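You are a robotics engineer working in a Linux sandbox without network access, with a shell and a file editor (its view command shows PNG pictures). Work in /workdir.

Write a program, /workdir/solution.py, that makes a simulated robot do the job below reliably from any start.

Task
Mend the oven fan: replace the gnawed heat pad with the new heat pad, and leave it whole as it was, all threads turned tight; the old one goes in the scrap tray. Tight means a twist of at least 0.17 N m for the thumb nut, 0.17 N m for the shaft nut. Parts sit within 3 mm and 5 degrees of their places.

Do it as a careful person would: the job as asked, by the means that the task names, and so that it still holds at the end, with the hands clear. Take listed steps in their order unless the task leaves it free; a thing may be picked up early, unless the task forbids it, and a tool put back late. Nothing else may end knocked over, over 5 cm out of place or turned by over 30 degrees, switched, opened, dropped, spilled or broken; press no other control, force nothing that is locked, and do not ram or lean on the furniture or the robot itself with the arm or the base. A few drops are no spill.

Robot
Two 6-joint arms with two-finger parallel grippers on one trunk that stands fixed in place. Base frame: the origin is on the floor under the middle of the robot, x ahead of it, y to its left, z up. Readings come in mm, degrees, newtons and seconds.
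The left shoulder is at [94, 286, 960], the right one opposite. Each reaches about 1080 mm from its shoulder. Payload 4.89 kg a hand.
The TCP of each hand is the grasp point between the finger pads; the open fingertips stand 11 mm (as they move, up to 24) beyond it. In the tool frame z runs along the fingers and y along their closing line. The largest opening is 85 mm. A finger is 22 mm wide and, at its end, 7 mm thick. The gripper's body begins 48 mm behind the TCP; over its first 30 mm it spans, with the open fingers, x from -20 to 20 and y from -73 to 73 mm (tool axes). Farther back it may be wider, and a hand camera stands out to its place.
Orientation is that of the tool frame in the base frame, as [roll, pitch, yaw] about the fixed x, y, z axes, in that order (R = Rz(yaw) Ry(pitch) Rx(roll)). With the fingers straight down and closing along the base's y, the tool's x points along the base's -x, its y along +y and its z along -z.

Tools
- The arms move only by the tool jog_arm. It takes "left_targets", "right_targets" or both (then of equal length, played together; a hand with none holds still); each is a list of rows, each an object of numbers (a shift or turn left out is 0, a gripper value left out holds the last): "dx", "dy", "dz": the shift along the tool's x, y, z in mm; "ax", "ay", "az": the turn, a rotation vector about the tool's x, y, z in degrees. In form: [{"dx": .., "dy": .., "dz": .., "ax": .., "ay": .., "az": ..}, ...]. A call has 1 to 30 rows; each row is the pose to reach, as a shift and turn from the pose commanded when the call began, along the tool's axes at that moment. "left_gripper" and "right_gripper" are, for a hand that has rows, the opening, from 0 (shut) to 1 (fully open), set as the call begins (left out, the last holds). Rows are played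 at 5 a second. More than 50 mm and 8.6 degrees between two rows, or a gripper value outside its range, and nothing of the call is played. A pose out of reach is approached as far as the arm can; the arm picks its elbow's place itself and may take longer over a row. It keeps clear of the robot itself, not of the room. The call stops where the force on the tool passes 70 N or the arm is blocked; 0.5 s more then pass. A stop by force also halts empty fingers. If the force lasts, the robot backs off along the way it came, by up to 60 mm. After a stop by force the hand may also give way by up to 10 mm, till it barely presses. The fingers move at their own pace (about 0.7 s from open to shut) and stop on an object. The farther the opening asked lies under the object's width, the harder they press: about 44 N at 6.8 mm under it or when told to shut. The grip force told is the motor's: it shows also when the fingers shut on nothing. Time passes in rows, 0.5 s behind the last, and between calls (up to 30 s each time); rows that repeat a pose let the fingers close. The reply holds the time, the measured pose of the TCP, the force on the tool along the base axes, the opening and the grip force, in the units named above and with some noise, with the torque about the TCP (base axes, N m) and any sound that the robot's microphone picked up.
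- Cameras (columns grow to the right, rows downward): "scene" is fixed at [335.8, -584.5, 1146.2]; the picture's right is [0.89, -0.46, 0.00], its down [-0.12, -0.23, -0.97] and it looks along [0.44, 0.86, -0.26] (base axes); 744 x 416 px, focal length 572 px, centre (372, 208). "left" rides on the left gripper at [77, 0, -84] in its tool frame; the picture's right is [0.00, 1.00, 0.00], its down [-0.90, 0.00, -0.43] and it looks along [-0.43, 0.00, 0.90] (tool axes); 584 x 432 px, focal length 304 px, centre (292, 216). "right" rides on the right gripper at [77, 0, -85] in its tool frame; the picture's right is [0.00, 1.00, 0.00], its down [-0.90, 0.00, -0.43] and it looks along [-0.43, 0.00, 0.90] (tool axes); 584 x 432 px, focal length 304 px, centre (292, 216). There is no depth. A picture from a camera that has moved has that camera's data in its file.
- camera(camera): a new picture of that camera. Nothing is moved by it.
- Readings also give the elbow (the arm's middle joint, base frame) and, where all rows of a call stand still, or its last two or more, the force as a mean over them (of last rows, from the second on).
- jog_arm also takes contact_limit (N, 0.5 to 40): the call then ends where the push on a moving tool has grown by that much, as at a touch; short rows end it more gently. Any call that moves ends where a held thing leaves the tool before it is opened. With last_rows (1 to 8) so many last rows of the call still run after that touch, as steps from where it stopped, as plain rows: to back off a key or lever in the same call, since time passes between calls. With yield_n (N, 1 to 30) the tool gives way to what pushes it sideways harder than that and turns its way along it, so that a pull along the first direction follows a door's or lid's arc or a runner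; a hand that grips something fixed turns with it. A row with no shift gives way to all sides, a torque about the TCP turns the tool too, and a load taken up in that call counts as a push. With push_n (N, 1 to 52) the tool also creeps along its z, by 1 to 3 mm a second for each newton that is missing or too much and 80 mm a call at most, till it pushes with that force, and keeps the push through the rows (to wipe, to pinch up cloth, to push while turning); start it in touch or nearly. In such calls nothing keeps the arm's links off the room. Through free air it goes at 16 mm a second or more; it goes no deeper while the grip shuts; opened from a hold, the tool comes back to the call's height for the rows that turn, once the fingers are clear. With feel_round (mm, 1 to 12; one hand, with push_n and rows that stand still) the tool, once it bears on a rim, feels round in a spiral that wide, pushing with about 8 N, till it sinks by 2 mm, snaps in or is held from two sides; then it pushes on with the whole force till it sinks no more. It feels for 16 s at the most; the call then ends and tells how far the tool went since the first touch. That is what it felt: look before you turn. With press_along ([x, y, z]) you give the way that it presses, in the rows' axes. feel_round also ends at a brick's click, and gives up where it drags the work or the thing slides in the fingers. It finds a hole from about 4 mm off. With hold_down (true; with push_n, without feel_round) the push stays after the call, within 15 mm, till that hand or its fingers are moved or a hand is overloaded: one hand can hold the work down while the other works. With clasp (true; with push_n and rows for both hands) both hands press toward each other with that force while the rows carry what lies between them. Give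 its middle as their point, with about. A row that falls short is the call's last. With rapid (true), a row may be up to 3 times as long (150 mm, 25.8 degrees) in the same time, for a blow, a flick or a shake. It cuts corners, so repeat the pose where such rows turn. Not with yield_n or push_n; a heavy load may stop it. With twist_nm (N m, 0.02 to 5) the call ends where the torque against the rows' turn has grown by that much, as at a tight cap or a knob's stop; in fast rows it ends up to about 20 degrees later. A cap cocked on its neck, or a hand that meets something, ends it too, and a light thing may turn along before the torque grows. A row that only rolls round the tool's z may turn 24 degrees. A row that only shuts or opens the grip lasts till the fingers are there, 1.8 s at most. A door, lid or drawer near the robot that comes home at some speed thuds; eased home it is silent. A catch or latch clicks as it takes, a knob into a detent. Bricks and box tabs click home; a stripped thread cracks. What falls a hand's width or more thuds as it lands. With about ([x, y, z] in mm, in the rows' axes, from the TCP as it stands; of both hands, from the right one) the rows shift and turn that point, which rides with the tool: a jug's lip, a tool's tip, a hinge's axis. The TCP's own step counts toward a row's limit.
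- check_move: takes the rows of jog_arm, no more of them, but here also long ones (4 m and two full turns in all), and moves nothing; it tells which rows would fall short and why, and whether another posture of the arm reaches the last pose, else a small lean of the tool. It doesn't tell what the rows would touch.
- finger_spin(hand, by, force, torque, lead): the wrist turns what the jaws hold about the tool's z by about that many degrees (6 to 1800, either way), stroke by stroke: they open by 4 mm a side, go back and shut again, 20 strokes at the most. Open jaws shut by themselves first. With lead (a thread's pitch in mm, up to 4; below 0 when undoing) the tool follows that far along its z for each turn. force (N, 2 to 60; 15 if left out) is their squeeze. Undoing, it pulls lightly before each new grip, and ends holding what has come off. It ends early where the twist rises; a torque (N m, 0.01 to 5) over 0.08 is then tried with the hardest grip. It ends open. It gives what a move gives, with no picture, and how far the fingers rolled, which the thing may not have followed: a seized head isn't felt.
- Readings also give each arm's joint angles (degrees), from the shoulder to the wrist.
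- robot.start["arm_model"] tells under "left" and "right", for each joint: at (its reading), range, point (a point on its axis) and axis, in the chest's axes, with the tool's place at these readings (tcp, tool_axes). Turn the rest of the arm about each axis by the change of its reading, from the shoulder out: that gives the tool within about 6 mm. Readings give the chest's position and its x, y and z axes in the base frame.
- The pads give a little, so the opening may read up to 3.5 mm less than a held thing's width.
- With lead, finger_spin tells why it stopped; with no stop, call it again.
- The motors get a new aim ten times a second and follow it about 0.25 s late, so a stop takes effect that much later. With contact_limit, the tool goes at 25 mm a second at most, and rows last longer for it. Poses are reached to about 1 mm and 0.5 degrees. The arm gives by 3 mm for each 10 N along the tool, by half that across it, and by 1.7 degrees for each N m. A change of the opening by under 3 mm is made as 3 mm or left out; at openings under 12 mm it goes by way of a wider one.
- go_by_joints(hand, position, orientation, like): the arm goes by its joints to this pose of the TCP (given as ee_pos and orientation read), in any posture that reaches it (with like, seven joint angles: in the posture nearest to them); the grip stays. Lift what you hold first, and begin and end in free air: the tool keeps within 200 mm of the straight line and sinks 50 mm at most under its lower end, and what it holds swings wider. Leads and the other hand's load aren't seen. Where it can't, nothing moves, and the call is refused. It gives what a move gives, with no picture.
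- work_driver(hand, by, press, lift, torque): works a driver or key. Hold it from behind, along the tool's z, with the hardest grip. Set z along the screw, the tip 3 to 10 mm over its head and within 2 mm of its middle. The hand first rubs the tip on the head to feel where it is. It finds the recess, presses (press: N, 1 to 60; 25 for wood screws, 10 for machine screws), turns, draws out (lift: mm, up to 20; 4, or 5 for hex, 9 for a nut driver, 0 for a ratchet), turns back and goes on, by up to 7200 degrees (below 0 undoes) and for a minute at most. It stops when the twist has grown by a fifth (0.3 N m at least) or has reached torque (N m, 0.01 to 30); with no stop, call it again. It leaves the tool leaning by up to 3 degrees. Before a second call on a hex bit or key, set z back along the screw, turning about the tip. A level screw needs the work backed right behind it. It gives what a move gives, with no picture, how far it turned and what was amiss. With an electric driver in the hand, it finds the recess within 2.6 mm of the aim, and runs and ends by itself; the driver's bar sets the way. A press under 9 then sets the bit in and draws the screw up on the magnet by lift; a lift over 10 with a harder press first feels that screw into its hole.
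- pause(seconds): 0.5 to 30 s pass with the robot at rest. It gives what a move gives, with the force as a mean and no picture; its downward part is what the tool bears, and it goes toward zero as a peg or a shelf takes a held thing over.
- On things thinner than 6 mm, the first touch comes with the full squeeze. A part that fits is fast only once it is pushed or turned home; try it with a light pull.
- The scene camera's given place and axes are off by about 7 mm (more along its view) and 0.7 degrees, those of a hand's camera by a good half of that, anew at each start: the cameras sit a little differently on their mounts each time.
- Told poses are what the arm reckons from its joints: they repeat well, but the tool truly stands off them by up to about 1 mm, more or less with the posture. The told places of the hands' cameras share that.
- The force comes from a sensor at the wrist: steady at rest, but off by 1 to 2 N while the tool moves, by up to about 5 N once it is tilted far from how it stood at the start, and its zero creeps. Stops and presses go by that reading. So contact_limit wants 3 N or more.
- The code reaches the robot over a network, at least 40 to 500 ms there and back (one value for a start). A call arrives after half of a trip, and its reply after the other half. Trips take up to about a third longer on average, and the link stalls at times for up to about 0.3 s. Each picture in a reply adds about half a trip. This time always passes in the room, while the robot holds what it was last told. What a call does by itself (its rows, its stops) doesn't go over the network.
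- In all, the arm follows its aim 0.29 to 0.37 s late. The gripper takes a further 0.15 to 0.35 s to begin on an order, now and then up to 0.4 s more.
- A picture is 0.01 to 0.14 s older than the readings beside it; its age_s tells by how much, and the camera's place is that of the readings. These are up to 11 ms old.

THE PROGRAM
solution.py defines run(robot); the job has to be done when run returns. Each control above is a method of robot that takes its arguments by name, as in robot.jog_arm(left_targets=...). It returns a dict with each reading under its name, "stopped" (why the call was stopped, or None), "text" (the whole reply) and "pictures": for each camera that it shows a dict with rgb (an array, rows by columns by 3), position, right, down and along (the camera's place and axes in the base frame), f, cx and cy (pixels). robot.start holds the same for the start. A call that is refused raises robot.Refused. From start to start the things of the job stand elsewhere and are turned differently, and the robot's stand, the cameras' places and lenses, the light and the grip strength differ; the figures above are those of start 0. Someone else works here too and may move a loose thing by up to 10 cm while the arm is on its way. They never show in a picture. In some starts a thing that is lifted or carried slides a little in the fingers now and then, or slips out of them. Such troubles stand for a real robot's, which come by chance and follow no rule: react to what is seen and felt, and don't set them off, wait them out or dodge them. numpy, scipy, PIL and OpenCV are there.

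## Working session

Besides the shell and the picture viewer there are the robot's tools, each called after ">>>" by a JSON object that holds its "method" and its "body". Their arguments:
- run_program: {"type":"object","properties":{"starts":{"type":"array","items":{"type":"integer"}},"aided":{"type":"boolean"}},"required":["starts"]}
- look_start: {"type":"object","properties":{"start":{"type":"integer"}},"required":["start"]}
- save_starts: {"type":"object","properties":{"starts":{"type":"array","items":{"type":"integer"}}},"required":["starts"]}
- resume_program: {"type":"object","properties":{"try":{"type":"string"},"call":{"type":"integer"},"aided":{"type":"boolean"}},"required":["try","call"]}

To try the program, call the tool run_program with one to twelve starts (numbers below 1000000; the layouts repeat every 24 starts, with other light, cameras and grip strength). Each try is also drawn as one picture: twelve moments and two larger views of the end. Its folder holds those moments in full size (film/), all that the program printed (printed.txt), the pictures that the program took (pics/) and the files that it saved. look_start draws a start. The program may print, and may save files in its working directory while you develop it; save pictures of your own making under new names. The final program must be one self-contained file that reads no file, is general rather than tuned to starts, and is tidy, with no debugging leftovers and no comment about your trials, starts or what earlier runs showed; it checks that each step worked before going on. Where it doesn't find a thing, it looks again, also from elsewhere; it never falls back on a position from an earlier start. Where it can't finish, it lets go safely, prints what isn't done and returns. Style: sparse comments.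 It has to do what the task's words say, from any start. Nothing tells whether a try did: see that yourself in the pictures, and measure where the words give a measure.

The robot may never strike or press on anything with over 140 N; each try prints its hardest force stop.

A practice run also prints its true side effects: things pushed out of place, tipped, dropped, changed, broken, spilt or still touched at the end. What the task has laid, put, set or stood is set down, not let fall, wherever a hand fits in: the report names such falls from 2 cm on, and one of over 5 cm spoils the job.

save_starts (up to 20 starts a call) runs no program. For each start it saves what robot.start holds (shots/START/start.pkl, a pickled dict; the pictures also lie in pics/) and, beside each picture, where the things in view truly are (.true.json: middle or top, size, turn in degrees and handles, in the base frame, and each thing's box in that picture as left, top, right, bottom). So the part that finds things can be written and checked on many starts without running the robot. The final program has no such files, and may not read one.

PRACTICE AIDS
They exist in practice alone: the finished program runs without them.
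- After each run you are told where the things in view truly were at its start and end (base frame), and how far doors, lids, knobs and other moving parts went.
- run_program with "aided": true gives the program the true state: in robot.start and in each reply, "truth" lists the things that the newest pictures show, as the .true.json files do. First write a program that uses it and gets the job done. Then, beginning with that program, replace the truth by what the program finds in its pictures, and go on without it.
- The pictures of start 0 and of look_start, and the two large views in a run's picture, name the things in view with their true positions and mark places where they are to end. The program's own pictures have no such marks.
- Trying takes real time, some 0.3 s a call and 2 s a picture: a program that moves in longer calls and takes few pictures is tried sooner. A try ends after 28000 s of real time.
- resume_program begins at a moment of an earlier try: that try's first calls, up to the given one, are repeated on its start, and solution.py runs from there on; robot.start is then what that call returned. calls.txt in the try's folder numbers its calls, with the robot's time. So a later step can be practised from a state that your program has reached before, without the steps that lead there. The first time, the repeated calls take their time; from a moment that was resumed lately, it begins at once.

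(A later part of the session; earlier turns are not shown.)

```bash
cd /workdir && cat src/e_job.py
```

```text
# The job

STROKE = 280.0
TIGHT, TIGHT_ENOUGH = 0.27, 0.21


class Slipped(Exception):
    pass


class Job:
    def __init__(self, robot):
        self.arms = [Arm(robot, 'left'), Arm(robot, 'right')]
        self.fan = None
        self.blades = 0.0
        self.free = np.zeros(PLAN_SIZE[::-1], bool)
        self.held = self.hold = None
        self.shaft_nut = Part('shaft nut', SHAFT_NUT, 'black', 0, 24, 5, 0, 128)
        self.impeller = Part('impeller', IMPELLER, 'light', 45, 27, 6, 0, 110)
        self.thumb_nuts = [Part('thumb nut', THUMB_NUT, 'brass', 0, 24, 3, x, 86) for x in (-STUD, STUD)]
        self.plate = Part('clamp plate', PLATE, 'grey', 180, 56, 4.5, 0, 83)
        self.old_pad = Part('gnawed pad', PAD, 'brown', 180, 54, 3, 0, 70)
        self.new_pad = Part('new pad', PAD, 'white', 180, 54, 3, 0, 70, fitted=False)
        self.tray = Part('scrap tray', TRAY, 'red', 180, fitted=False)
        self.parts = [self.shaft_nut, self.impeller, *self.thumb_nuts, self.plate, self.old_pad,
                      self.new_pad, self.tray]

    @property
    def bench(self):
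        return self.fan[2, 3]

    def seat(self, part):
        return self.fan @ frame(part.offset, 0, part.level, self.blades if part is self.impeller else 0)

    def on_fan(self, part):
        return part.pose is not None and part.pose[2, 3] > self.bench + 50

    def near_fan(self, ahead, aside, height, swing=0.0, tilt=0.0):
        """A tool pose, given along and across the line from the arm's base to the fan."""
        facing = frame(*self.fan[:3, 3], self.arm.bearing(self.fan))
        return self.arm.within_reach(facing @ pointing_down(ahead, aside, height, swing, tilt))

    # Moving about

    def obstacles(self, but=None):
        return [(BRACKET, self.fan)] + [(part.shape, part.pose) for part in self.parts
                                        if part.pose is not None and part not in (but, self.held)]

    def clearance(self, tools, width, but=None):
        points = np.vstack([HAND_BODY, *finger_hulls(width)])
        if self.held:
            points = np.vstack([points, apply(self.hold, self.held.shape.samples[::3, :3])])
        points = np.vstack([apply(tool, points) for tool in tools])
        gaps = [100.0]
        for shape, pose in self.obstacles(but):
            local = apply(inverse(pose), points)
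            local = local[(abs(local) < abs(np.vstack(shape.corners)).max(0) + 25).all(1)]
            gaps += list(shape.distance(local))
        return min(gaps)

    def travel(self, goal, width=None):
        """Go up, across at the lowest clear height, and down to the goal."""
        arm = self.arm
        for height in self.bench + np.arange(65, 230, 12):
            up, over = (arm.within_reach(raised(pose, max(0, height - pose[2, 3]))) for pose in (arm.aim, goal))
            if self.clearance([up] + arm.path(up, over, 10), max(arm.width, width or 0)) > 9:
                break
        poses, last = [], arm.aim
        for pose, step in ((up, 20), (over, 25 if self.held else 40), (goal, 20)):
            if np.abs(untwist(inverse(last) @ pose)).max() > 0.2:
                poses, last = poses + arm.path(last, pose, step), pose
        arrived = arm.follow(poses or [goal], width)
        self.check_grip()
        if not arrived:
            arm.rise(30)
            raise Unfinished(f'the arm was stopped on its way ({arm.stopped})')

    def ease(self, tool, width, but=None):
        """How well the hand fits in at this pose."""
        swing = abs(self.arm.swing(tool))
        if swing > MAX_SWING:
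            return -1000.0
        columns, rows = np.clip(to_cells(apply(tool, HAND_BODY)), 0, np.array(PLAN_SIZE) - 1).astype(int).T
        unknown = 1 - (self.free | self.taken(10))[rows, columns].mean()
        gap = self.clearance([raised(tool, by) for by in (0, 25, 50)], width, but)
        return min(gap, 20) - 25 * unknown - swing / 40

    # Seeing

    def look(self):
        view = self.arm.look()
        if self.held:
            view.cover(self.held.shape.corners, view.tool @ self.hold)
        self.chart(view)
        return view

    def chart(self, view):
        """Note where the picture shows the bench to be bare."""
        clear = view.clear.copy()
        for shape, pose in self.obstacles():
            if pose is self.fan or pose[2, 3] > self.bench + 50:
                view.cover(shape.corners, pose)
        seen = view.plan(np.ones_like(clear), self.bench) > 0.99
        bare = view.plan(cv2.medianBlur(view.coloured('bench'), 3), self.bench) > 0.5
        rows, columns = np.indices(seen.shape)
        column, row = to_cells(view.camera[:3, 3])
        near = np.hypot(rows - row, columns - column) * CELL < 1.5 * (view.camera[2, 3] - self.bench)
        self.free = np.where(seen & near, bare, self.free | bare)
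        view.clear = clear

    def taken(self, margin):
        """The cells under the things whose places are known."""
        plan = np.zeros(self.free.shape, np.uint8)
        for shape, pose in self.obstacles():
            outline = cv2.convexHull(to_cells(apply(pose, np.vstack(shape.corners))).round().astype(np.int32))
            cv2.fillConvexPoly(plan, outline, 1)
            cv2.polylines(plan, [outline], True, 1, max(1, round(2 * margin / CELL)))
        return plan > 0

    def floor_at(self, pose):
        tray = self.tray.pose
        inside = tray is not None and (abs(apply(inverse(tray), pose[:3, 3])[:2]) < (87, 57)).all()
        return self.bench + 4 * inside

    def locate(self, view, part):
        """Update the part's pose from the view. Returns whether it is seen there."""
        guesses = view.spot(part, self.bench)
        if part is not self.tray:
            guesses = [raised(guess, self.floor_at(guess) - self.bench) for guess in guesses]
            guesses.append(raised(self.seat(part), THREAD * part.is_nut))
        if part.pose is not None:
            guesses.append(part.pose)
        others = [other.pose for other in self.thumb_nuts if part in self.thumb_nuts and other is not part]
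        found = []
        for guess in guesses:
            if view.share(part, guess) > 0.3:
                pose, support, _ = fit([view], part.shape, guess, FLAT if part.period else ROUND)
                colour = view.share(part, pose)
                if support > 0.35 and colour > 0.55 and all(apart(pose, other) > 15 for other in others):
                    found.append((support + 0.3 * colour, pose))
        if found:
            pose = max(found, key=lambda result: result[0])[1]
            if part.pose is not None and part.period:
                turned = yaw_of(pose) - yaw_of(part.pose)
                pose = pose @ frame(yaw=wrap(turned, part.period) - turned)
            part.pose = pose
        return bool(found)

    def search(self, part):
        for place in ((-110, 0, 250, 0), (-130, -200, 250, 0), (-110, 140, 250, 0), (-30, 130, 230, -100),
                      (-30, -150, 230, 100), (-60, -280, 260, -20), (-200, 0, 280, 150), (-30, 0, 210, 0, 20)):
            self.travel(self.near_fan(*place), None if self.held else FULL_OPENING)
            if self.locate(self.look(), part):
                return
        raise Unfinished(f'the {part.name} is not to be seen')

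    def find_fan(self):
        for tilt, yaw, rise in ((22, 0, 0), (22, 30, 0), (22, -30, 0), (8, 0, 40), (32, 15, 40), (32, -15, 40)):
            for arm in self.arms:
                arm.move(pointing_down(*raised(arm.home, rise)[:3, 3], yaw, tilt), FULL_OPENING, 40)
                rotor, support = spot_rotor(arm.look())
                if support > 0.6 and self.confirm_fan(rotor):
                    return
        raise Unfinished('the fan is not to be seen')

    def confirm_fan(self, rotor):
        self.arm, idle = sorted(self.arms, key=lambda arm: arm.stretch(pointing_down(*rotor[:3, 3])))
        idle.move(pointing_down(420, idle.side * 420, idle.home[2, 3]), step=40)
        self.fan = raised(rotor, -self.impeller.level)
        self.arm.move(self.near_fan(-100, 0, 270, 0, 10), FULL_OPENING, 40)
        view = self.arm.look()
        rotor, support = spot_rotor(view)
        if support < 0.55:
            self.fan = None
            return False
        self.fan = raised(rotor, -self.impeller.level)
        self.calibrate([view], rotor)
        return True

    def calibrate(self, views, rotor):
        """Find the fan's place and the camera's true mount together, from views all round the impeller."""
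        for place in ((-30, 0, 200, 0, 25), (-50, 30, 205, -60), (-20, 0, 210, -115), (-30, 0, 200, -70, 20),
                      (-5, 0, 200, 0), (-30, 0, 200, 70, 20), (-20, 0, 210, 115), (-110, 0, 280, 60)):
            if not self.arm.move(self.near_fan(*place), step=40):
                raise Unfinished(f'the arm was stopped over the fan ({self.arm.stopped})')
            views.append(self.arm.look())
        for reach in (14, 3):
            rotor, support, self.arm.mount = fit(views, ROTOR, rotor, LEVEL, reach, calibrate=True)
        if support < 0.5:
            raise Unfinished('the fan could not be measured')
        for view in views:
            view.cover(ROTOR.corners, rotor)
        clamp = raised(rotor, self.plate.level - self.impeller.level)
        clamp = fit(views, CLAMP, best_turn(views, CLAMP, clamp, 180), (0, 0, 0, 0, 0, 10))[0]
        self.fan = raised(clamp, -self.plate.level)
        self.blades = wrap(yaw_of(rotor) - yaw_of(self.fan), 45)
        for part in self.parts:
            part.pose = self.seat(part) if part.fitted else None
        for view in views:
            view.set_mount(self.arm.mount)
            self.chart(view)

    def measure_studs(self):
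        views = []
        for swing in (-80, 0, 80):
            self.travel(self.near_fan(0, 0, 185, swing), FULL_OPENING)
            views.append(self.look())
        clamp, support, _ = fit(views, CLAMP, self.seat(self.plate), FLAT)
        if support < 0.4 or apart(clamp, self.fan) > 4:
            raise Unfinished('the thumb nuts could not be measured')
        self.blades += yaw_of(self.fan) - yaw_of(clamp)
        self.blades = wrap(self.blades)
        self.fan = frame(*(self.fan[:3, 3] + raised(clamp, -self.plate.level)[:3, 3]) / 2, yaw_of(clamp))
        for part in self.parts:
            if part.fitted:
                part.pose = self.seat(part)

    def seat_error(self, part):
        """How far off its seat the part is seen to be, as (aside, up, turned), or None."""
        view, seat = self.look(), self.seat(part)
        if part.is_nut:
            start = best_of([view], part.shape, [raised(seat, by) for by in range(-2, 15)])
            pose, support, _ = fit([view], part.shape, start, (0, 0.5, 5, 0, 0, 0), 3)
        else:
            pose, support, _ = fit([view], part.shape, seat, (5, 5, 5, 5, 5, 5))
        if support < 0.35 or view.share(part, pose) < 0.5:
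            return None
        error = untwist(inverse(seat) @ pose)
        return np.hypot(*error[:2]), error[2], np.linalg.norm(error[3:])

    def is_seated(self, part):
        error = self.seat_error(part)
        return error is not None and (np.abs(error) < (2.8, 2.4, 3.5)).all()

    # Holding

    def check_grip(self):
        if self.held and self.arm.width < self.held.width - 6:
            part, self.held = self.held, None
            self.arm.grip(part.opening)
            raise Slipped(part.name)

    def take(self, part, pose):
        self.held, self.hold = part, inverse(self.arm.tool) @ pose
        part.fitted = False

    def check_hold(self):
        """See whether the part has slid in the fingers, and where it is now."""
        self.check_grip()
        view, shape = self.arm.look(), self.held.shape
        pivot = view.tool @ frame(z=fingertip(view.width) - 8)
        believed = view.tool @ self.hold
        slid = [pivot @ frame(x, 0, z, pitch=pitch) @ inverse(pivot) @ believed
                for x in (0, -3, 3, -6, 6) for z in (0, -3, 3, 6) for pitch in (0, -5, 5, -10, 10)]
        slack = (6, 0.3, 6, 0, 15, 0) if self.held.is_nut else (8, 8, 8, 8, 8, 8)
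        fits = [fit([view], shape, start, slack, 4)[:2] for start in (believed, best_of([view], shape, slid, 2.5))]
        pose, support = max(fits, key=lambda result: result[1])
        points = shape.edges(apply(inverse(pose), view.camera[:3, 3]))[0]
        moved = np.hypot(*(view.project(apply(pose, points)) - view.project(apply(believed, points))).T).mean()
        if support > 0.3 and moved > 1.5:
            self.hold = inverse(view.tool) @ pose
        return moved > 1.5

    def choose_grasp(self, part, bound_for):
        """The tool's pose in the part's frame."""
        z = part.grip + fingertip(part.width)
        grasps = [pointing_down(z=z, yaw=yaw) for yaw in range(0, 360, 180 if part.period == 180 else 15)]
        if bound_for is not None and not part.is_nut:
            grasps = [grasp for grasp in grasps if abs(self.arm.swing(bound_for @ grasp)) < MAX_SWING - 10]
        tools = [self.arm.within_reach(part.pose @ grasp, 20) for grasp in grasps]
        tool = max(tools, key=lambda tool: self.ease(tool, part.opening, part))
        if part.is_nut:
            part.pose = frame(*part.pose[:3, 3], yaw_of(tool))
        return inverse(part.pose) @ tool

    def approach(self, part, grasp):
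        """Bring the open fingers round the part, looking on the way. Returns whether it stayed put."""
        arm = self.arm
        for height, tolerance in ((75, 25), (24, 5), (0, 3)):
            expected = part.pose
            goal = arm.within_reach(raised(expected @ grasp, height))
            if height == 75:
                self.travel(goal, part.opening)
            elif arm.lower(goal, 4, 12 * (height == 0)) and arm.tool[2, 3] > goal[2, 3] + 2.5:
                return False
            if not self.locate(self.look(), part):
                arm.rise(75 - height)
                self.search(part)
                return False
            if part.is_nut:
                part.pose = frame(*part.pose[:3, 3], yaw_of(expected))
            if np.abs(untwist(inverse(expected) @ part.pose)).max() > tolerance:
                return False
        return True

    def pick(self, part, bound_for=None):
        if part.pose is None:
            self.search(part)
        for _ in range(6):
            if self.approach(part, self.choose_grasp(part, bound_for)):
                self.arm.grip(part.width - 12)
                if abs(self.arm.width - part.width) < 4:
                    slack = FLAT if part.period else ROUND
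                    self.take(part, fit([self.arm.look()], part.shape, part.pose, slack, 8)[0])
                    return
                self.arm.grip(part.opening)
        raise Unfinished(f'the {part.name} could not be picked up')

    def release(self, rise=45):
        part, self.held = self.held, None
        part.pose = frame(*(self.arm.tool @ self.hold)[:3, 3], yaw_of(self.arm.tool @ self.hold))
        self.arm.grip(part.opening - 4)
        if rise:
            self.arm.rise(rise)

    def tool_for(self, pose, headroom=30):
        return self.arm.within_reach(pose @ inverse(self.hold), headroom)

    def lowest(self, tool):
        return apply(tool @ self.hold, np.vstack(self.held.shape.corners))[:, 2].min()

    # Setting down

    def choose_spot(self, part):
        """A bare place for the held part, near the fan and away from the bench's edges."""
        bare = cv2.morphologyEx(self.free.astype(np.uint8), cv2.MORPH_OPEN, np.ones((5, 5)))
        bare = cv2.morphologyEx(bare, cv2.MORPH_CLOSE, np.ones((3, 3)))
        labels = cv2.connectedComponents(bare)[1]
        top = np.zeros_like(bare)
        largest = labels == np.bincount(labels[labels > 0]).argmax()
        cv2.fillConvexPoly(top, cv2.convexHull(cv2.findNonZero(largest.astype(np.uint8))), 1)
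        room, inland = (cv2.distanceTransform(plan, cv2.DIST_L2, 5) * CELL for plan in (bare * ~self.taken(8), top))

        def at(plan, points):
            return View.read(plan, to_cells(points)[None])[0]

        grid = np.mgrid[-360:361:12, -360:361:12].reshape(2, -1).T
        places = at_height(grid + self.fan[:2, 3], self.bench)
        forearms = places + [0, 200 * self.arm.side, 0]
        allowed = (at(inland, forearms) > 0) | (self.arm.side * (places[:, 1] - self.arm.home[1, 3]) < 0)
        allowed &= [self.arm.stretch(pointing_down(*place + 100 * UP)) < MAX_STRETCH - 12 for place in places]
        cost = np.hypot(*grid.T) + (3 if part.is_nut else 1) * np.maximum(0, 130 - at(inland, places))
        if part.offset:
            cost = cost - np.hypot(*grid.T) + np.hypot(*(places - self.seat(part)[:3, 3])[:, :2].T)
        yaws = yaw_of(self.arm.tool @ self.hold) + np.arange(0, 360, 30 if part.period != 45 else 45)
        for squeeze in (0, 8):
            fits = [allowed & np.all([at(room, places + frame(yaw=yaw)[:3, 0] * x) > radius - squeeze
                                      for x, radius in part.room], 0) for yaw in yaws]
            for i in [i for i in np.argsort(cost) if any(ok[i] for ok in fits)][:60]:
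                poses = [frame(*places[i], yaw) for yaw, ok in zip(yaws, fits) if ok[i]]
                rated = [(self.ease(pose @ inverse(self.hold), part.opening), pose) for pose in poses]
                ease, pose = max(rated, key=lambda result: result[0])
                if ease > 9 - squeeze:
                    return pose
        raise Unfinished(f'there is no room to put the {part.name} down')

    def set_down(self, pose):
        """Returns whether the held part came to rest at the pose's height; if so it is let go."""
        self.travel(raised(self.tool_for(pose), 38))
        self.check_hold()
        tool = self.tool_for(pose)
        tool = raised(tool, pose[2, 3] - self.lowest(tool))
        self.arm.move(raised(tool, 22), step=15)
        self.arm.lower(raised(tool, -6), 4, 14)
        self.check_grip()
        if self.arm.tool[2, 3] > tool[2, 3] + 7:
            self.arm.rise(30)
            return False
        self.release()
        return True

    def park(self, part):
        for _ in range(4):
            pose = self.choose_spot(part)
            if self.set_down(pose):
                if not self.locate(self.look(), part):
                    self.search(part)
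                return
            for place in ((-110, 0, 250, 0), (-60, 0, 230, 90), (-60, 0, 230, -90)):
                self.travel(self.near_fan(*place))
                self.look()
        raise Unfinished(f'the {part.name} could not be put down')

    def in_tray(self, part):
        corners = apply(inverse(self.tray.pose) @ part.pose, part.shape.corners[0])
        return (abs(corners[:, :2]) < (90, 60)).all() and not self.on_fan(part)

    def scrap(self, part):
        for _ in range(4):
            tray = self.tray.pose
            poses = [tray @ frame(x, y, 4, yaw) for x in (0, -8, 8) for y in (0, -10, 10) for yaw in (0, 180)]
            pose = max(poses, key=lambda pose: self.ease(self.tool_for(pose), part.opening, self.tray)
                       - lean_of(self.tool_for(pose)) - apart(pose, tray) / 10)
            self.travel(self.tool_for(raised(pose, 90), 0))
            if not self.locate(self.look(), self.tray):
                self.search(self.tray)
            elif np.abs(untwist(inverse(tray) @ self.tray.pose)).max() < 8:
                if self.set_down(self.tray.pose @ inverse(tray) @ pose):
                    self.arm.rise(30)
                    if not self.locate(self.look(), part):
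                        self.search(part)
                    return
        raise Unfinished(f'the {part.name} could not be laid in the tray')

    def slip_over(self, part):
        """Lower the held part over its pins and let it go there. Returns whether it went down."""
        arm, seat = self.arm, self.seat(part)
        rest = raised(seat, THREAD * part.is_nut)
        if part.is_nut:
            tools = [rest @ frame(yaw=yaw) @ inverse(self.hold) for yaw in range(0, 360, 15)]
            rest = max(tools, key=lambda tool: self.ease(raised(tool, 10), part.opening)) @ self.hold
        elif part is self.new_pad:
            rest = min((rest, rest @ frame(yaw=180)), key=lambda pose: abs(arm.swing(pose @ inverse(self.hold))))
        over = raised(rest, self.bench + part.guide + 11 - rest[2, 3])
        for attempt in range(3):
            self.travel(over @ inverse(self.hold))
            if self.check_hold():
                arm.move(over @ inverse(self.hold))
            tool = rest @ inverse(self.hold)
            arm.lower(raised(tool, -4), 5, 18 if part.is_nut else 12)
            self.check_grip()
            if arm.tool[2, 3] > tool[2, 3] + 3 and (part.is_nut or attempt):
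                arm.jog([np.zeros(6)] * 2, push_n=8, feel_round=4 + attempt, press_along=list(-UP @ arm.aim[:3, :3]))
                self.check_grip()
            if arm.tool[2, 3] < tool[2, 3] + 3:
                self.release(0 if part.is_nut else 45)
                return True
            arm.rise(over[2, 3] - rest[2, 3] - arm.tool[2, 3] + tool[2, 3], 8)
        return False

    # Threads

    def turning_pose(self, nut, rise, swing):
        x, y, z = self.seat(nut)[:3, 3]
        z += rise + nut.grip + fingertip(nut.width)
        return pointing_down(x, y, z, self.arm.bearing(self.seat(nut)) + swing)

    def reach_for(self, nut, rise, swing):
        pose = self.turning_pose(nut, rise, swing)
        self.travel(raised(pose, 26), nut.width + 12)
        if self.arm.lower(pose, 5, 8) and self.arm.tool[2, 3] > pose[2, 3] + 2.5:
            raise Unfinished(f'the fingers do not get round the {nut.name}')

    def grip_nut(self, nut):
        self.arm.grip(nut.width - 12)
        if abs(self.arm.width - nut.width) > 4:
            self.arm.grip(nut.opening)
            raise Slipped(nut.name)

    def lifts_freely(self):
        start, force = self.arm.tool[2, 3], self.arm.force[2]
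        self.arm.jog([(0, 0, -3, 0, 0, 0)] * 3)
        if self.arm.tool[2, 3] - start > 1.5 and force - self.arm.force[2] < 2.5:
            return True
        self.arm.jog([(0, 0, 3, 0, 0, 0)])
        return False

    def unscrew(self, nut, rise=0.0):
        arm, advance = self.arm, PITCH * STROKE / 360
        self.reach_for(nut, rise, -STROKE / 2)
        for _ in range(16):
            self.grip_nut(nut)
            arm.roll(STROKE, advance * UP * (rise < THREAD))
            rise = min(rise + advance, THREAD)
            if rise > THREAD - 1.5 and self.lifts_freely():
                z = arm.tool[2, 3] - nut.grip - fingertip(nut.width)
                pose = frame(*self.seat(nut)[:2, 3], z, yaw_of(arm.tool))
                self.take(nut, fit([arm.look()], nut.shape, pose, (0.05, 0.5, 5, 0, 0, 0))[0])
                return
            arm.grip(nut.width + 9)
            arm.spin_to(self.turning_pose(nut, rise, -STROKE / 2))
        raise Unfinished(f'the {nut.name} does not come off')

    def tighten(self, nut, rise):
        """Turn on in small steps while reading the twist. Returns whether it became tight."""
        arm = self.arm
        arm.spin_to(self.turning_pose(nut, rise, 60))
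        idle = arm.moment
        self.grip_nut(nut)
        turned = most = 0.0
        while turned < 150 and most < TIGHT and (most < TIGHT_ENOUGH or arm.moment - idle > most - 0.03):
            angle = np.clip((TIGHT - arm.moment + idle) / 0.015, 3, 14)
            arm.jog([(0, 0, 0, 0, 0, angle)] * 3)
            turned, most = turned + angle, max(most, arm.moment - idle)
        arm.grip(nut.width + 9)
        return most >= TIGHT_ENOUGH

    def screw_down(self, nut):
        """Returns whether the nut, lying on its thread at first, ends tight on its seat."""
        arm, advance, rise = self.arm, PITCH * STROKE / 360, THREAD
        arm.move(self.turning_pose(nut, rise, arm.swing(arm.aim)), step=5)
        for _ in range(18):
            arm.spin_to(self.turning_pose(nut, rise, STROKE / 2))
            self.grip_nut(nut)
            arm.jog([(0, 0, 1, 0, 0, 0)])
            arm.roll(-STROKE, -advance * UP, twist_nm=0.1)
            resisted = arm.stopped
            arm.grip(nut.width + 9)
            rise = max(rise - advance, 0)
            if resisted and self.tighten(nut, rise):
                arm.move(raised(arm.aim, 35), nut.opening, 15)
                nut.pose = self.seat(nut)
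                return self.is_seated(nut)
        raise Unfinished(f'the {nut.name} does not get tight')

    # Steps

    def remove(self, part):
        for _ in range(5):
            try:
                if part.fitted and part.is_nut:
                    self.unscrew(part)
                else:
                    self.pick(part)
                self.scrap(part) if part is self.old_pad else self.park(part)
            except Slipped:
                part.fitted = False
                self.search(part)
            if self.in_tray(part) if part is self.old_pad else not self.on_fan(part):
                return
        raise Unfinished(f'the {part.name} could not be taken off')

    def refit(self, part):
        for _ in range(6):
            try:
                if not self.held:
                    self.pick(part, None if part is self.new_pad else self.seat(part))
                if not self.slip_over(part):
                    self.park(part)
                elif self.screw_down(part) if part.is_nut else self.is_seated(part):
                    part.fitted, part.pose = True, self.seat(part)
                    return
                elif part.is_nut:
                    self.unscrew(part, THREAD / 2)
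            except Slipped:
                self.search(part)
        raise Unfinished(f'the {part.name} could not be fitted')

    def survey(self):
        self.find_fan()
        for place in ((-110, 140, 260, 0), (-130, -180, 260, 0)):
            self.travel(self.near_fan(*place))
            view = self.look()
            seen = [part for part in (self.tray, self.new_pad) if self.locate(view, part)]
        for part in (self.tray, self.new_pad):
            if part.pose is None:
                self.search(part)

    def steps(self):
        stack = [self.plate, *self.thumb_nuts, self.impeller, self.shaft_nut]
        steps = [('find the fan, the new pad and the tray', self.survey)]
        for part in stack[::-1]:
            steps.append((f'take off the {part.name}', partial(self.remove, part)))
            if part is self.impeller:
                steps.append(('measure the studs', self.measure_studs))
        steps.append(('put the gnawed pad in the tray', partial(self.remove, self.old_pad)))
        return steps + [(f'fit the {part.name}', partial(self.refit, part)) for part in [self.new_pad] + stack]

    def withdraw(self):
        if self.held:
            self.park(self.held)
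        if self.fan is not None:
            self.arm.grip(self.arm.width + 8)
            self.arm.rise(40)
            self.travel(self.near_fan(-200, 0, 280), FULL_OPENING)


def run(robot):
    job = Job(robot)
    steps = job.steps()
    try:
        while steps:
            steps[0][1]()
            steps.pop(0)
    except (Unfinished, Slipped, robot.Refused) as reason:
        print(f'Stopped: {reason}. Not done: {"; ".join(name for name, _ in steps)}.')
    try:
        job.withdraw()
    except (Unfinished, Slipped, robot.Refused) as reason:
        print(f'The hand could not be cleared: {reason}.')
    if not steps:
        print('The heat pad is replaced and the fan is whole again.')
```

```bash
cd /workdir && sed -n '/#288 /,/#304 /p' runs/017_start0/moves.txt | cut -c1-420; cat dv.py sm.py
```

```text
  569.9 #288 jog_arm n=13 [  -0.15    0.09   -1.02    0.      0.   -280.05] {} [817.7, 297.7, 854.7] [179.9, 0.2, -48.9] [-0.8, -1.2, -1.0] [0.14, -0.12, 0.0] 33.3 
  571.2 #289 jog_arm n=1 [0. 0. 0. 0. 0. 0.] {'left_gripper': 0.1411764705882353} [818.4, 298.6, 855.2] [-180.0, 0.2, -48.9] [1.2, 1.1, -0.6] [0.12, -0.13, -0.02] 24.5 
  572.1 #290 jog_arm n=1 [0. 0. 1. 0. 0. 0.] {} [818.4, 298.6, 855.2] [179.9, 0.2, -48.9] [1.0, 1.3, -0.6] [0.09, -0.14, -0.02] 24.5 
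  575.4 #291 jog_arm n=13 [  0.     0.     0.78   0.     0.   280.  ] {'twist_nm': 0.1} [818.5, 298.7, 854.2] [-180.0, -0.3, 31.1] [0.7, 1.7, 0.8] [0.03, -0.26, 0.01] 23.1 
  576.7 #292 jog_arm n=1 [0. 0. 0. 0. 0. 0.] {'left_gripper': 0.38823529411764707} [817.8, 297.9, 853.2] [-180.0, -0.3, 31.0] [-0.8, -1.0, -0.6] [0.13, -0.1, -0.02] 33.3 
  580.0 #293 jog_arm n=13 [   0.01   -0.17   -1.29    0.      0.   -279.84] {} [817.5, 298.0, 854.6] [-179.9, -0.1, -49.3] [-1.4, -0.9, -1.0] [0.11, -0.19, -0.01] 33.3 
  581.4 #294 jog_arm n=1 [0. 0. 0. 0. 0. 0.] {'left_gripper': 0.1411764705882353} [818.2, 298.4, 855.4] [-179.8, -0.1, -49.3] [1.3, 0.8, -0.6] [0.14, -0.14, -0.03] 24.1 
  582.3 #295 jog_arm n=1 [0. 0. 1. 0. 0. 0.] {} [818.2, 298.5, 855.4] [-179.8, -0.1, -49.3] [0.1, 1.0, 1.1] [0.18, -0.14, -0.03] 24.1 
  586.4 #296 jog_arm n=13 [ -0.     0.     0.78   0.     0.   280.  ] {'twist_nm': 0.1} [818.1, 298.6, 854.4] [179.9, -0.2, 30.7] [1.2, 1.2, 1.5] [0.12, -0.07, 0.02] 23.1 
  588.1 #297 jog_arm n=1 [0. 0. 0. 0. 0. 0.] {'left_gripper': 0.38823529411764707} [818.1, 298.7, 854.3] [179.9, -0.2, 30.5] [-1.1, -1.2, -0.6] [0.14, -0.16, -0.01] 33.3 
  590.5 #298 jog_arm n=13 [  -0.05    0.03   -0.23    0.      0.   -280.22] {} [816.7, 298.5, 853.8] [-179.7, 0.2, -171.6] [-1.4, -1.2, -1.1] [0.16, -0.21, 0.0] 33.3 stops so far: 1, the hardest at 70 N | stopped in row 10 (left hand): the force on the tool passed its limit at 70 N (the readings are from after the stop); the commanded pose is now the measured one
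  594.5 #299 jog_arm n=16 [  -1.33   -0.22   -0.44   -0.39   -0.2  -122.49] {} [818.2, 297.9, 853.7] [179.7, 0.4, -49.4] [-1.1, -0.7, -0.6] [0.09, -0.16, -0.01] 33.3 stops so far: 1, the hardest at 70 N
  595.8 #300 jog_arm n=1 [0. 0. 0. 0. 0. 0.] {'left_gripper': 0.1411764705882353} [818.5, 298.3, 853.7] [180.0, 0.4, -49.4] [-1.1, -0.8, -0.9] [0.13, -0.18, -0.03] 24.5 stops so far: 1, the hardest at 70 N
  596.7 #301 jog_arm n=1 [0. 0. 1. 0. 0. 0.] {} [818.5, 298.3, 853.7] [180.0, 0.4, -49.4] [-1.7, -0.8, 1.5] [0.16, -0.24, -0.03] 24.5 stops so far: 1, the hardest at 70 N
  600.4 #302 jog_arm n=13 [  0.    -0.     0.78   0.     0.   280.  ] {'twist_nm': 0.1} [818.2, 298.6, 852.9] [-179.8, -0.1, 48.4] [-2.0, -0.9, -0.5] [0.11, -0.19, -0.21] 23.1 stops so far: 1, the hardest at 70 N | stopped in row 13 (left hand): the torque grew by the amount asked; the commanded pose is now the measured one
  601.9 #303 jog_arm n=1 [0. 0. 0. 0. 0. 0.] {'left_gripper': 0.38823529411764707} [818.5, 299.4, 852.7] [-179.8, -0.1, 49.3] [-1.0, -1.2, -1.1] [0.16, -0.15, -0.01] 33.3 stops so far: 1, the hardest at 70 N
  604.2 #304 jog_arm n=8 [  -0.44    0.05   -0.85    0.      0.   -182.25] {} [818.3, 298.6, 853.4] [179.9, 0.0, -128.4] [-1.3, -1.1, -0.9] [0.15, -0.17, 0.0] 33.3 stops so far: 1, the hardest at 70 N
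import pickle,glob,sys,time
import numpy as np,cv2
np.set_printoptions(suppress=True,precision=2,linewidth=220)
import os
exec(''.join(open(f).read() for f in sorted(glob.glob('/workdir/src/[a-e]_*.py'))))
M0=twist(np.array([-2.81,-2.5,-1.88,-.04,-.15,-.05]))
def load(run):
    sh=pickle.load(open(glob.glob(f'/workdir/runs/{run}*/shots.pkl')[0],'rb'))
    for s in sh:
        if s['pic']['rgb'].ndim<3: s['pic']['rgb']=cv2.imdecode(s['pic']['rgb'],1)
    return sh
def mkview(s,mount=None):
    mount=s.get('mount',np.eye(4)) if mount is None else mount
    T=np.eye(4); T[:3,:3]=s['R']; T[:3,3]=s['p']
    return View(s['pic'],T,s['w'],mount)
def draw(view,items=(),k=2,crop=None,mask=True,text=''):
    im=cv2.resize(view.image[:,:,::-1],None,fx=k,fy=k,interpolation=cv2.INTER_CUBIC)
    im=np.ascontiguousarray(np.clip((np.clip(im,0,255)/255)**0.7*255,0,255).astype('uint8'))
    if mask:
        cs,_=cv2.findContours(cv2.resize((view.clear<0.5).astype('uint8'),None,fx=k,fy=k,interpolation=cv2.INTER_NEAREST),cv2.RETR_LIST,cv2.CHAIN_APPROX_NONE); cv2.drawContours(im,cs,-1,(255,128,0),1)
    allp=[]
    for shape,pose in items:
        pts,_=shape.edges(apply(inverse(pose),view.camera[:3,3]))
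        uv=(view.project(apply(pose,pts))+0.5)*k-0.5; allp.append(uv)
        for u in uv: cv2.circle(im,tuple(int(round(np.clip(x,-9999,9999)*16)) for x in u),14,(0,0,255),-1,cv2.LINE_AA,4)
    if crop:
        c=(np.vstack(allp).min(0)+np.vstack(allp).max(0))/2 if allp else np.array(im.shape[1::-1])/2
        im=cv2.getRectSubPix(im,crop,tuple(map(float,np.round(c)+0.5*(1-np.array(crop)%2))))
    cv2.putText(im,text,(5,16),0,0.5,(0,255,255),1)
    return im
def sheet(ims,cols,name='/workdir/m.png'):
    ims=list(ims)
    while len(ims)%cols: ims.append(ims[0]*0)
    cv2.imwrite(name,np.vstack([np.hstack(ims[i:i+cols]) for i in range(0,len(ims),cols)]))
from dv import *
# sm.py run cols scale idx... : saved views with the believed poses drawn in
sh=load(sys.argv[1]); cols=int(sys.argv[2]); sc=float(sys.argv[3]); idx=[]
for a in sys.argv[4:]:
    idx+=list(range(len(sh)))[slice(*[int(x) if x else None for x in a.split(':')])] if ':' in a else [int(a)]
SH=[SHAFT_NUT,IMPELLER,THUMB_NUT,THUMB_NUT,PLATE,PAD,PAD,TRAY]; ims=[]
for i in idx or range(len(sh)):
    s=sh[i]; v=mkview(s); it=[]
    if os.environ.get('O') and s.get('held') is not None: it=[(SH[s['held']],v.tool@s['hold'])]
    ims.append(draw(v,it,sc,mask=False,text=f"{i} {s['tag']}"))
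sheet(ims,cols)
```

```bash
cd /workdir && grep -v '>>' runs/017_start0/log.txt | cut -c1-220 | head -170
```

```text
    0.0 #0    survey
   33.2 #21     calibrate (view1 view2 view3 view4 view5 view6 view7 view8) <822.0 249.0 850.1 y-0.1 l0.0> -> None fan <818.1 246.4 740.5 y-90.0 l0.0> blades 0.02 mount [-2.59 -2.9  -2.39 -0.1  -0.17 -0.07]
   38.3 #23     locate view10 scrap tray -> True <825.4 -42.3 740.5 y89.4 l0.0> 
   38.3 #23     locate view10 new pad -> True <715.1 146.5 740.5 y67.5 l0.0> T[715.0, 146.0, 746.0] y67.0 t0 z[740.0, 753.0]
   42.5 #25     locate view11 scrap tray -> True <825.3 -40.6 740.5 y89.6 l0.0> T[827.0, -40.0, 752.0] y-90.0 t0 z[740.0, 765.0]
   42.5 #25     locate view11 new pad -> True <714.5 145.8 740.5 y67.5 l0.0> T[715.0, 146.0, 746.0] y67.0 t0 z[740.0, 753.0]
   42.5 #25   remove shaft nut
   42.5 #25     unscrew shaft nut
  106.6 #51       lifts_freely -> False 
  118.8 #57       lifts_freely -> False 
  129.9 #62       lifts_freely -> True 
  129.9 #63       take shaft nut <817.6 246.0 876.6 y126.9 l0.0> -> None [  0.33   0.69 -30.06  -0.1   -0.    -0.  ] w24.8 T[818.0, 246.0, 886.0] y-9.0 t0 z[877.0, 896.0]
  129.9 #63     park shaft nut
  129.9 #63       choose_spot shaft nut -> <902.1 342.4 740.5 y-113.1 l0.0> 
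  129.9 #63       set_down <902.1 342.4 740.5 y-113.1 l0.0>
  139.4 #66         check_hold -> True [  1.04   0.14 -27.2   -0.1   -4.41   0.  ] <902.1 341.8 782.0 y-113.0 l4.4> T[902.0, 343.0, 791.0] y109.0 t0 z[782.0, 801.0]
  143.3 #68         release
  146.1 #71       locate view14 shaft nut -> True <903.0 342.3 740.5 y-0.0 l0.0> T[903.0, 342.0, 749.0] y109.0 t0 z[740.0, 759.0]
  146.1 #71   remove impeller
  146.1 #71     pick impeller
  150.2 #73       locate view15 impeller -> True <818.1 246.6 850.5 y-90.0 l0.0> T[818.0, 247.0, 859.0] y-90.0 t0 z[850.0, 868.0]
  153.6 #75       locate view16 impeller -> True <818.0 246.5 850.5 y-90.0 l0.0> T[818.0, 247.0, 859.0] y-90.0 t0 z[850.0, 868.0]
  156.8 #77       locate view17 impeller -> True <818.0 246.4 850.5 y-90.0 l0.0> T[818.0, 247.0, 859.0] y-90.0 t0 z[850.0, 868.0]
  158.8 #79       take impeller <817.9 246.6 850.5 y-85.7 l0.0> -> None [  0.18  -0.15 -30.47   0.12  -0.17 -70.55] w25.2 T[818.0, 247.0, 859.0] y-82.0 t0 z[850.0, 868.0]
  158.8 #79     park impeller
  158.8 #79       choose_spot impeller -> <722.1 378.4 740.5 y-85.7 l0.0> 
  158.8 #79       set_down <722.1 378.4 740.5 y-85.7 l0.0>
  163.1 #81         check_hold -> True [  0.39  -0.04 -30.47   0.5   -0.49 -67.04] <722.3 378.1 778.3 y-82.2 l0.5> T[722.0, 378.0, 787.0] y-82.0 t0 z[778.0, 796.0]
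  167.5 #83         release
  170.2 #86       locate view20 impeller -> True <722.6 378.3 740.3 y-85.4 l0.0> T[723.0, 378.0, 749.0] y-85.0 t0 z[740.0, 758.0]
  170.2 #86     measure_studs
  179.3 #92   measure_studs -> None fan <818.0 246.5 740.5 y-90.1 l0.0> blades 0.06
  179.3 #92   remove thumb nut+52
  179.3 #92     unscrew thumb nut+52
  243.3 #119      lifts_freely -> False 
  255.1 #125      lifts_freely -> False 
  265.9 #130      lifts_freely -> True 
  265.9 #131      take thumb nut+52 <817.5 194.2 833.3 y123.2 l0.0> -> None [ -0.38   0.62 -29.08   0.1    0.2   -0.  ] w23.1 T[818.0, 194.0, 841.0] y-80.0 t0 z[834.0, 848.0]
  265.9 #131    park thumb nut+52
  265.9 #131      choose_spot thumb nut+52 -> <902.0 162.5 740.5 y123.2 l0.0> 
  265.9 #131      set_down <902.0 162.5 740.5 y123.2 l0.0>
  269.1 #133        check_hold -> False [ -0.38   0.62 -29.08   0.1    0.2   -0.  ] <902.4 162.3 778.4 y123.2 l0.1> T[903.0, 162.0, 786.0] y-80.0 t0 z[779.0, 793.0]
  273.4 #135        release
  276.0 #138      locate view26 thumb nut+52 -> True <902.8 161.9 739.1 y123.2 l0.0> T[903.0, 162.0, 747.0] y-80.0 t0 z[740.0, 754.0]
  276.0 #138  remove thumb nut-52
  276.0 #138    unscrew thumb nut-52
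  343.1 #165      lifts_freely -> False 
  355.2 #171      lifts_freely -> False 
  365.9 #176      lifts_freely -> True 
  365.9 #177      take thumb nut-52 <817.7 298.2 833.9 y131.1 l0.0> -> None [ -0.33   0.34 -28.95   0.1   -0.    -0.  ] w23.1 T[818.0, 298.0, 842.0] y-72.0 t0 z[835.0, 849.0] T[903.0, 162.0, 747.0] y-80.0 t0 z[740.0, 754
  365.9 #177    park thumb nut-52
  365.9 #177      choose_spot thumb nut-52 -> <842.0 390.5 740.5 y-78.9 l0.0> 
  365.9 #177      set_down <842.0 390.5 740.5 y-78.9 l0.0>
  374.0 #180        check_hold -> False [ -0.33   0.34 -28.95   0.1   -0.    -0.  ] <842.3 390.3 778.7 y-78.9 l0.3> T[842.0, 390.0, 787.0] y78.0 t0 z[780.0, 794.0] T[903.0, 162.0, 747.0] y-80.0 t0 z[740.0, 754.0]
  378.2 #182        release
  381.1 #185      locate view29 thumb nut-52 -> True <842.1 390.6 740.5 y-0.0 l0.0> T[842.0, 390.0, 747.0] y78.0 t0 z[740.0, 754.0] T[903.0, 162.0, 747.0] y-80.0 t0 z[740.0, 754.0]
  381.1 #185  remove clamp plate
  381.1 #185    pick clamp plate
  383.3 #187      locate view30 clamp plate -> True <818.2 246.3 823.5 y-90.0 l0.0> T[818.0, 247.0, 831.0] y-90.0 t0 z[823.0, 839.0]
  387.5 #189      locate view31 clamp plate -> True <818.1 246.7 823.5 y-90.0 l0.0> T[818.0, 247.0, 831.0] y-90.0 t0 z[823.0, 839.0]
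  391.4 #191      locate view32 clamp plate -> True <818.0 246.5 823.5 y-90.0 l0.0> T[818.0, 247.0, 831.0] y-90.0 t0 z[823.0, 839.0]
  393.8 #193      take clamp plate <817.1 246.5 823.5 y-90.0 l0.0> -> None [ -0.26  -0.14 -24.47  -0.1    0.2    0.1 ] w56.1 T[817.0, 247.0, 831.0] y-90.0 t0 z[823.0, 839.0]
  393.8 #193    park clamp plate
  393.8 #193      choose_spot clamp plate -> <902.0 450.5 740.5 y-60.0 l0.0> 
  393.8 #193      set_down <902.0 450.5 740.5 y-60.0 l0.0>
  398.9 #195        check_hold -> False [ -0.26  -0.14 -24.47  -0.1    0.2    0.1 ] <902.1 450.4 778.6 y-60.2 l0.1> T[902.0, 451.0, 786.0] y-60.0 t0 z[778.0, 794.0]
  402.8 #197        release
  405.4 #200      locate view35 clamp plate -> True <901.6 450.3 740.5 y-60.0 l0.0> T[902.0, 451.0, 748.0] y-60.0 t0 z[740.0, 756.0]
  405.4 #200  remove gnawed pad
  405.4 #200    pick gnawed pad
  408.5 #202      locate view36 gnawed pad -> True <817.9 246.4 810.5 y-89.9 l0.0> T[818.0, 247.0, 816.0] y-90.0 t0 z[810.0, 823.0]
  412.6 #204      locate view37 gnawed pad -> True <817.7 246.7 810.5 y-89.9 l0.0> T[818.0, 247.0, 816.0] y-90.0 t0 z[810.0, 823.0]
  416.4 #206      locate view38 gnawed pad -> True <817.6 246.6 810.5 y-89.9 l0.0> T[818.0, 247.0, 816.0] y-90.0 t0 z[810.0, 823.0]
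  419.0 #208      take gnawed pad <817.9 246.6 810.5 y-89.9 l0.0> -> None [ -0.25  -0.34 -22.97   0.2    0.2    0.07] w54.1 T[818.0, 247.0, 817.0] y-90.0 t0 z[810.0, 823.0]
  419.0 #208    scrap gnawed pad
  423.8 #210      locate view40 scrap tray -> True <825.0 -39.6 740.5 y89.5 l0.0> T[827.0, -40.0, 752.0] y-90.0 t0 z[740.0, 765.0]
  423.8 #210      set_down <825.0 -39.6 744.5 y-90.5 l0.0>
  425.8 #212        check_hold -> False [ -0.25  -0.34 -22.97   0.2    0.2    0.07] <825.8 -40.0 782.2 y-90.3 l0.1> T[826.0, -40.0, 788.0] y-90.0 t0 z[782.0, 795.0]
  429.9 #214        release
  433.7 #218      locate view42 gnawed pad -> True <825.3 -39.4 744.5 y-90.3 l0.0> T[825.0, -39.0, 750.0] y-90.0 t0 z[744.0, 757.0]
  433.7 #218  refit new pad
  433.7 #218    pick new pad None
  439.5 #220      locate view43 new pad -> True <714.4 145.8 740.5 y67.5 l0.0> T[715.0, 146.0, 746.0] y67.0 t0 z[740.0, 753.0]
  443.8 #222      locate view44 new pad -> True <714.3 145.5 740.5 y67.5 l0.0> T[715.0, 146.0, 746.0] y67.0 t0 z[740.0, 753.0]
  447.6 #224      locate view45 new pad -> True <714.2 145.5 740.5 y67.5 l0.0> T[715.0, 146.0, 746.0] y67.0 t0 z[740.0, 753.0]
  450.3 #226      take new pad <714.1 145.5 740.5 y67.5 l0.0> -> None [ -0.26   0.24 -23.67  -0.3    0.2   -0.1 ] w54.1 T[715.0, 146.0, 747.0] y67.0 t0 z[740.0, 753.0]
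  450.3 #226    slip_over new pad
  456.9 #228      check_hold -> True [  0.5   -0.12 -24.06  -0.18   0.18  -0.02] <818.0 245.8 890.9 y-89.8 l0.2> T[818.0, 246.0, 897.0] y-90.0 t0 z[891.0, 904.0]
  463.3 #230      release 45
  466.0 #233    seat_error new pad -> (0.55 -0.47 0.28) T[819.0, 247.0, 816.0] y-90.0 t0 z[810.0, 823.0]
  466.0 #233  refit clamp plate
  466.0 #233    pick clamp plate <818.0 246.5 823.5 y-90.1 l0.0>
  468.0 #235      locate view49 clamp plate -> True <901.8 450.4 740.5 y-59.9 l0.0> T[902.0, 451.0, 748.0] y-60.0 t0 z[740.0, 756.0]
  472.1 #237      locate view50 clamp plate -> True <901.7 450.6 740.5 y-59.9 l0.0> T[902.0, 451.0, 748.0] y-60.0 t0 z[740.0, 756.0]
  475.9 #239      locate view51 clamp plate -> True <901.5 450.4 740.5 y-59.8 l0.0> T[902.0, 451.0, 748.0] y-60.0 t0 z[740.0, 756.0]
  478.4 #241      take clamp plate <901.2 450.7 740.5 y-59.9 l0.0> -> None [ -0.42  -0.43 -24.67  -0.1    0.2    0.04] w56.1 T[901.0, 451.0, 748.0] y-60.0 t0 z[740.0, 756.0]
  478.4 #241    slip_over clamp plate
  482.6 #243      check_hold -> True [  0.26  -0.22 -31.84   0.07   0.11  -0.03] <818.2 245.7 883.5 y-89.8 l0.0> T[818.0, 246.0, 891.0] y-90.0 t0 z[883.0, 899.0]
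  488.5 #245      release 45
  491.2 #248    seat_error clamp plate -> (0.45 -0.25 0.33) T[818.0, 247.0, 831.0] y-90.0 t0 z[823.0, 839.0]
  491.2 #248  refit thumb nut-52
  491.2 #248    pick thumb nut-52 <818.0 298.5 826.5 y-90.1 l0.0>
  492.9 #250      locate view55 thumb nut-52 -> True <842.1 390.6 740.5 y-0.0 l0.0> T[842.0, 390.0, 747.0] y78.0 t0 z[740.0, 754.0] T[903.0, 162.0, 747.0] y-80.0 t0 z[740.0, 754.0]
  496.5 #252      locate view56 thumb nut-52 -> True <841.9 390.6 740.5 y-0.0 l0.0> T[842.0, 390.0, 747.0] y78.0 t0 z[740.0, 754.0] T[903.0, 162.0, 747.0] y-80.0 t0 z[740.0, 754.0]
  499.5 #254      locate view57 thumb nut-52 -> True <841.6 390.6 740.5 y-75.0 l0.0> T[842.0, 390.0, 747.0] y78.0 t0 z[740.0, 754.0] T[903.0, 162.0, 747.0] y-80.0 t0 z[740.0, 754.0]
  501.2 #256      take thumb nut-52 <841.4 390.8 740.5 y-75.0 l0.0> -> None [ -0.02  -0.31 -27.17  -0.    -0.    -0.2 ] w23.1 T[842.0, 391.0, 747.0] y84.0 t0 z[740.0, 754.0] T[903.0, 162.0, 747.0] y-80.0 t0 z[740.0, 754.
  501.2 #256    slip_over thumb nut-52
  504.7 #258      check_hold -> True [ -0.48  -0.34 -27.32  -0.    -1.33  -0.2 ] <817.1 298.1 850.3 y-15.3 l1.1> T[818.0, 298.0, 857.0] y144.0 t0 z[850.0, 864.0] T[903.0, 162.0, 747.0] y-80.0 t0 z[740.0, 754.0]
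  508.7 #260      release 0
  510.1 #261    screw_down thumb nut-52
  601.9 #303        tighten thumb nut-52 0
  609.5 #308      tighten thumb nut-52 0 -> True 
  610.9 #310      seat_error thumb nut-52 -> (0.24 -0.68 0.00) T[818.0, 299.0, 833.0] y149.0 t0 z[826.0, 840.0] T[903.0, 162.0, 747.0] y-80.0 t0 z[740.0, 754.0]
  610.9 #310  refit thumb nut+52
  610.9 #310    pick thumb nut+52 <818.0 194.5 826.5 y-90.1 l0.0>
  615.6 #312      locate view61 thumb nut+52 -> True <902.6 162.1 739.1 y138.2 l0.0> T[903.0, 162.0, 747.0] y-80.0 t0 z[740.0, 754.0]
  619.0 #314      locate view62 thumb nut+52 -> True <903.4 161.2 740.5 y-0.0 l0.0> T[903.0, 162.0, 747.0] y-80.0 t0 z[740.0, 754.0]
  622.0 #316      locate view63 thumb nut+52 -> True <903.4 161.5 740.5 y-0.0 l0.0> T[903.0, 162.0, 747.0] y-80.0 t0 z[740.0, 754.0]
  623.7 #318      take thumb nut+52 <903.0 161.1 740.5 y138.2 l0.0> -> None [  0.04   0.86 -27.17   0.1   -0.2   -0.  ] w24.8 T[903.0, 162.0, 747.0] y-80.0 t0 z[740.0, 754.0]
  623.7 #318    slip_over thumb nut+52
  629.8 #320      check_hold -> True [  0.62  -0.07 -27.49   0.1   -1.61  -0.  ] <818.1 193.2 850.0 y-14.9 l1.5> T[818.0, 299.0, 833.0] y149.0 t0 z[826.0, 840.0] T[818.0, 193.0, 857.0] y127.0 t0 z[850.0, 864.0]
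  633.9 #322      release 0
  635.2 #323    screw_down thumb nut+52
  725.2 #364        tighten thumb nut+52 0
  734.1 #370      tighten thumb nut+52 0 -> True 
  735.5 #372      seat_error thumb nut+52 -> (0.15 -0.86 0.00) T[818.0, 299.0, 833.0] y149.0 t0 z[826.0, 840.0] T[818.0, 195.0, 833.0] y138.0 t0 z[826.0, 840.0]
  735.5 #372  refit impeller
  735.5 #372    pick impeller <818.0 246.5 850.5 y-90.0 l0.0>
  738.8 #374      locate view67 impeller -> True <722.5 378.2 740.5 y-85.4 l0.0> T[723.0, 378.0, 749.0] y-85.0 t0 z[740.0, 758.0]
  742.2 #376      locate view68 impeller -> True <700.7 329.6 740.5 y-87.2 l0.0> T[701.0, 330.0, 749.0] y-87.0 t0 z[740.0, 758.0]
  744.7 #378      locate view69 impeller -> True <700.9 329.7 740.5 y-87.2 l0.0> T[701.0, 330.0, 749.0] y-87.0 t0 z[740.0, 758.0]
  748.2 #380      locate view70 impeller -> True <700.7 329.7 740.5 y-87.2 l0.0> T[701.0, 330.0, 749.0] y-87.0 t0 z[740.0, 758.0]
  751.2 #382      locate view71 impeller -> True <700.7 329.4 740.5 y-87.2 l0.0> T[701.0, 330.0, 749.0] y-87.0 t0 z[740.0, 758.0]
  753.1 #384      take impeller <700.2 329.5 740.5 y-80.8 l0.0> -> None [ -0.3   -0.58 -29.87  -0.2   -0.04 -23.45] w24.8 T[700.0, 330.0, 749.0] y-79.0 t0 z[740.0, 758.0]
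  753.1 #384    slip_over impeller
  757.0 #386      check_hold -> True [ -0.11  -0.1  -29.63  -0.01   0.16 -21.94] <818.4 246.1 891.5 y-88.4 l0.3> T[818.0, 247.0, 900.0] y-89.0 t0 z[891.0, 909.0]
  762.0 #388      release 45
  764.6 #391    seat_error impeller -> (0.48 -0.20 0.11) T[818.0, 247.0, 859.0] y-90.0 t0 z[850.0, 868.0]
  764.6 #391  refit shaft nut
  764.6 #391    pick shaft nut <818.0 246.5 868.5 y-90.1 l0.0>
  767.6 #393      locate view75 shaft nut -> True <903.1 342.2 740.5 y-120.0 l0.0> T[903.0, 342.0, 749.0] y109.0 t0 z[740.0, 759.0]
  770.9 #395      locate view76 shaft nut -> True <903.2 342.2 740.5 y-120.0 l0.0> T[903.0, 342.0, 749.0] y109.0 t0 z[740.0, 759.0]
  773.9 #397      locate view77 shaft nut -> True <902.9 342.0 740.5 y-120.0 l0.0> T[903.0, 342.0, 749.0] y109.0 t0 z[740.0, 759.0]
  775.6 #399      take shaft nut <903.0 341.9 740.5 y-120.0 l0.0> -> None [  0.85   0.18 -29.26   0.2   -0.3   -0.  ] w24.8 T[903.0, 342.0, 750.0] y109.0 t0 z[740.0, 759.0]
  775.6 #399    slip_over shaft nut
  780.9 #401      check_hold -> True [ -0.76  -0.18 -29.3    0.2    5.9   -0.01] <815.7 247.1 892.0 y-15.1 l6.0> T[817.0, 247.0, 901.0] y-146.0 t0 z[891.0, 910.0]
  784.9 #403      release 0
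  786.2 #404    screw_down shaft nut
  873.3 #446        tighten shaft nut 0
  884.5 #454      tighten shaft nut 0 -> True 
  885.8 #456      seat_error shaft nut -> (0.22 -0.12 0.00) T[818.0, 247.0, 877.0] y-145.0 t0 z[868.0, 887.0]
  885.8 #456  withdraw
  890.6 #459  cpu 35
```

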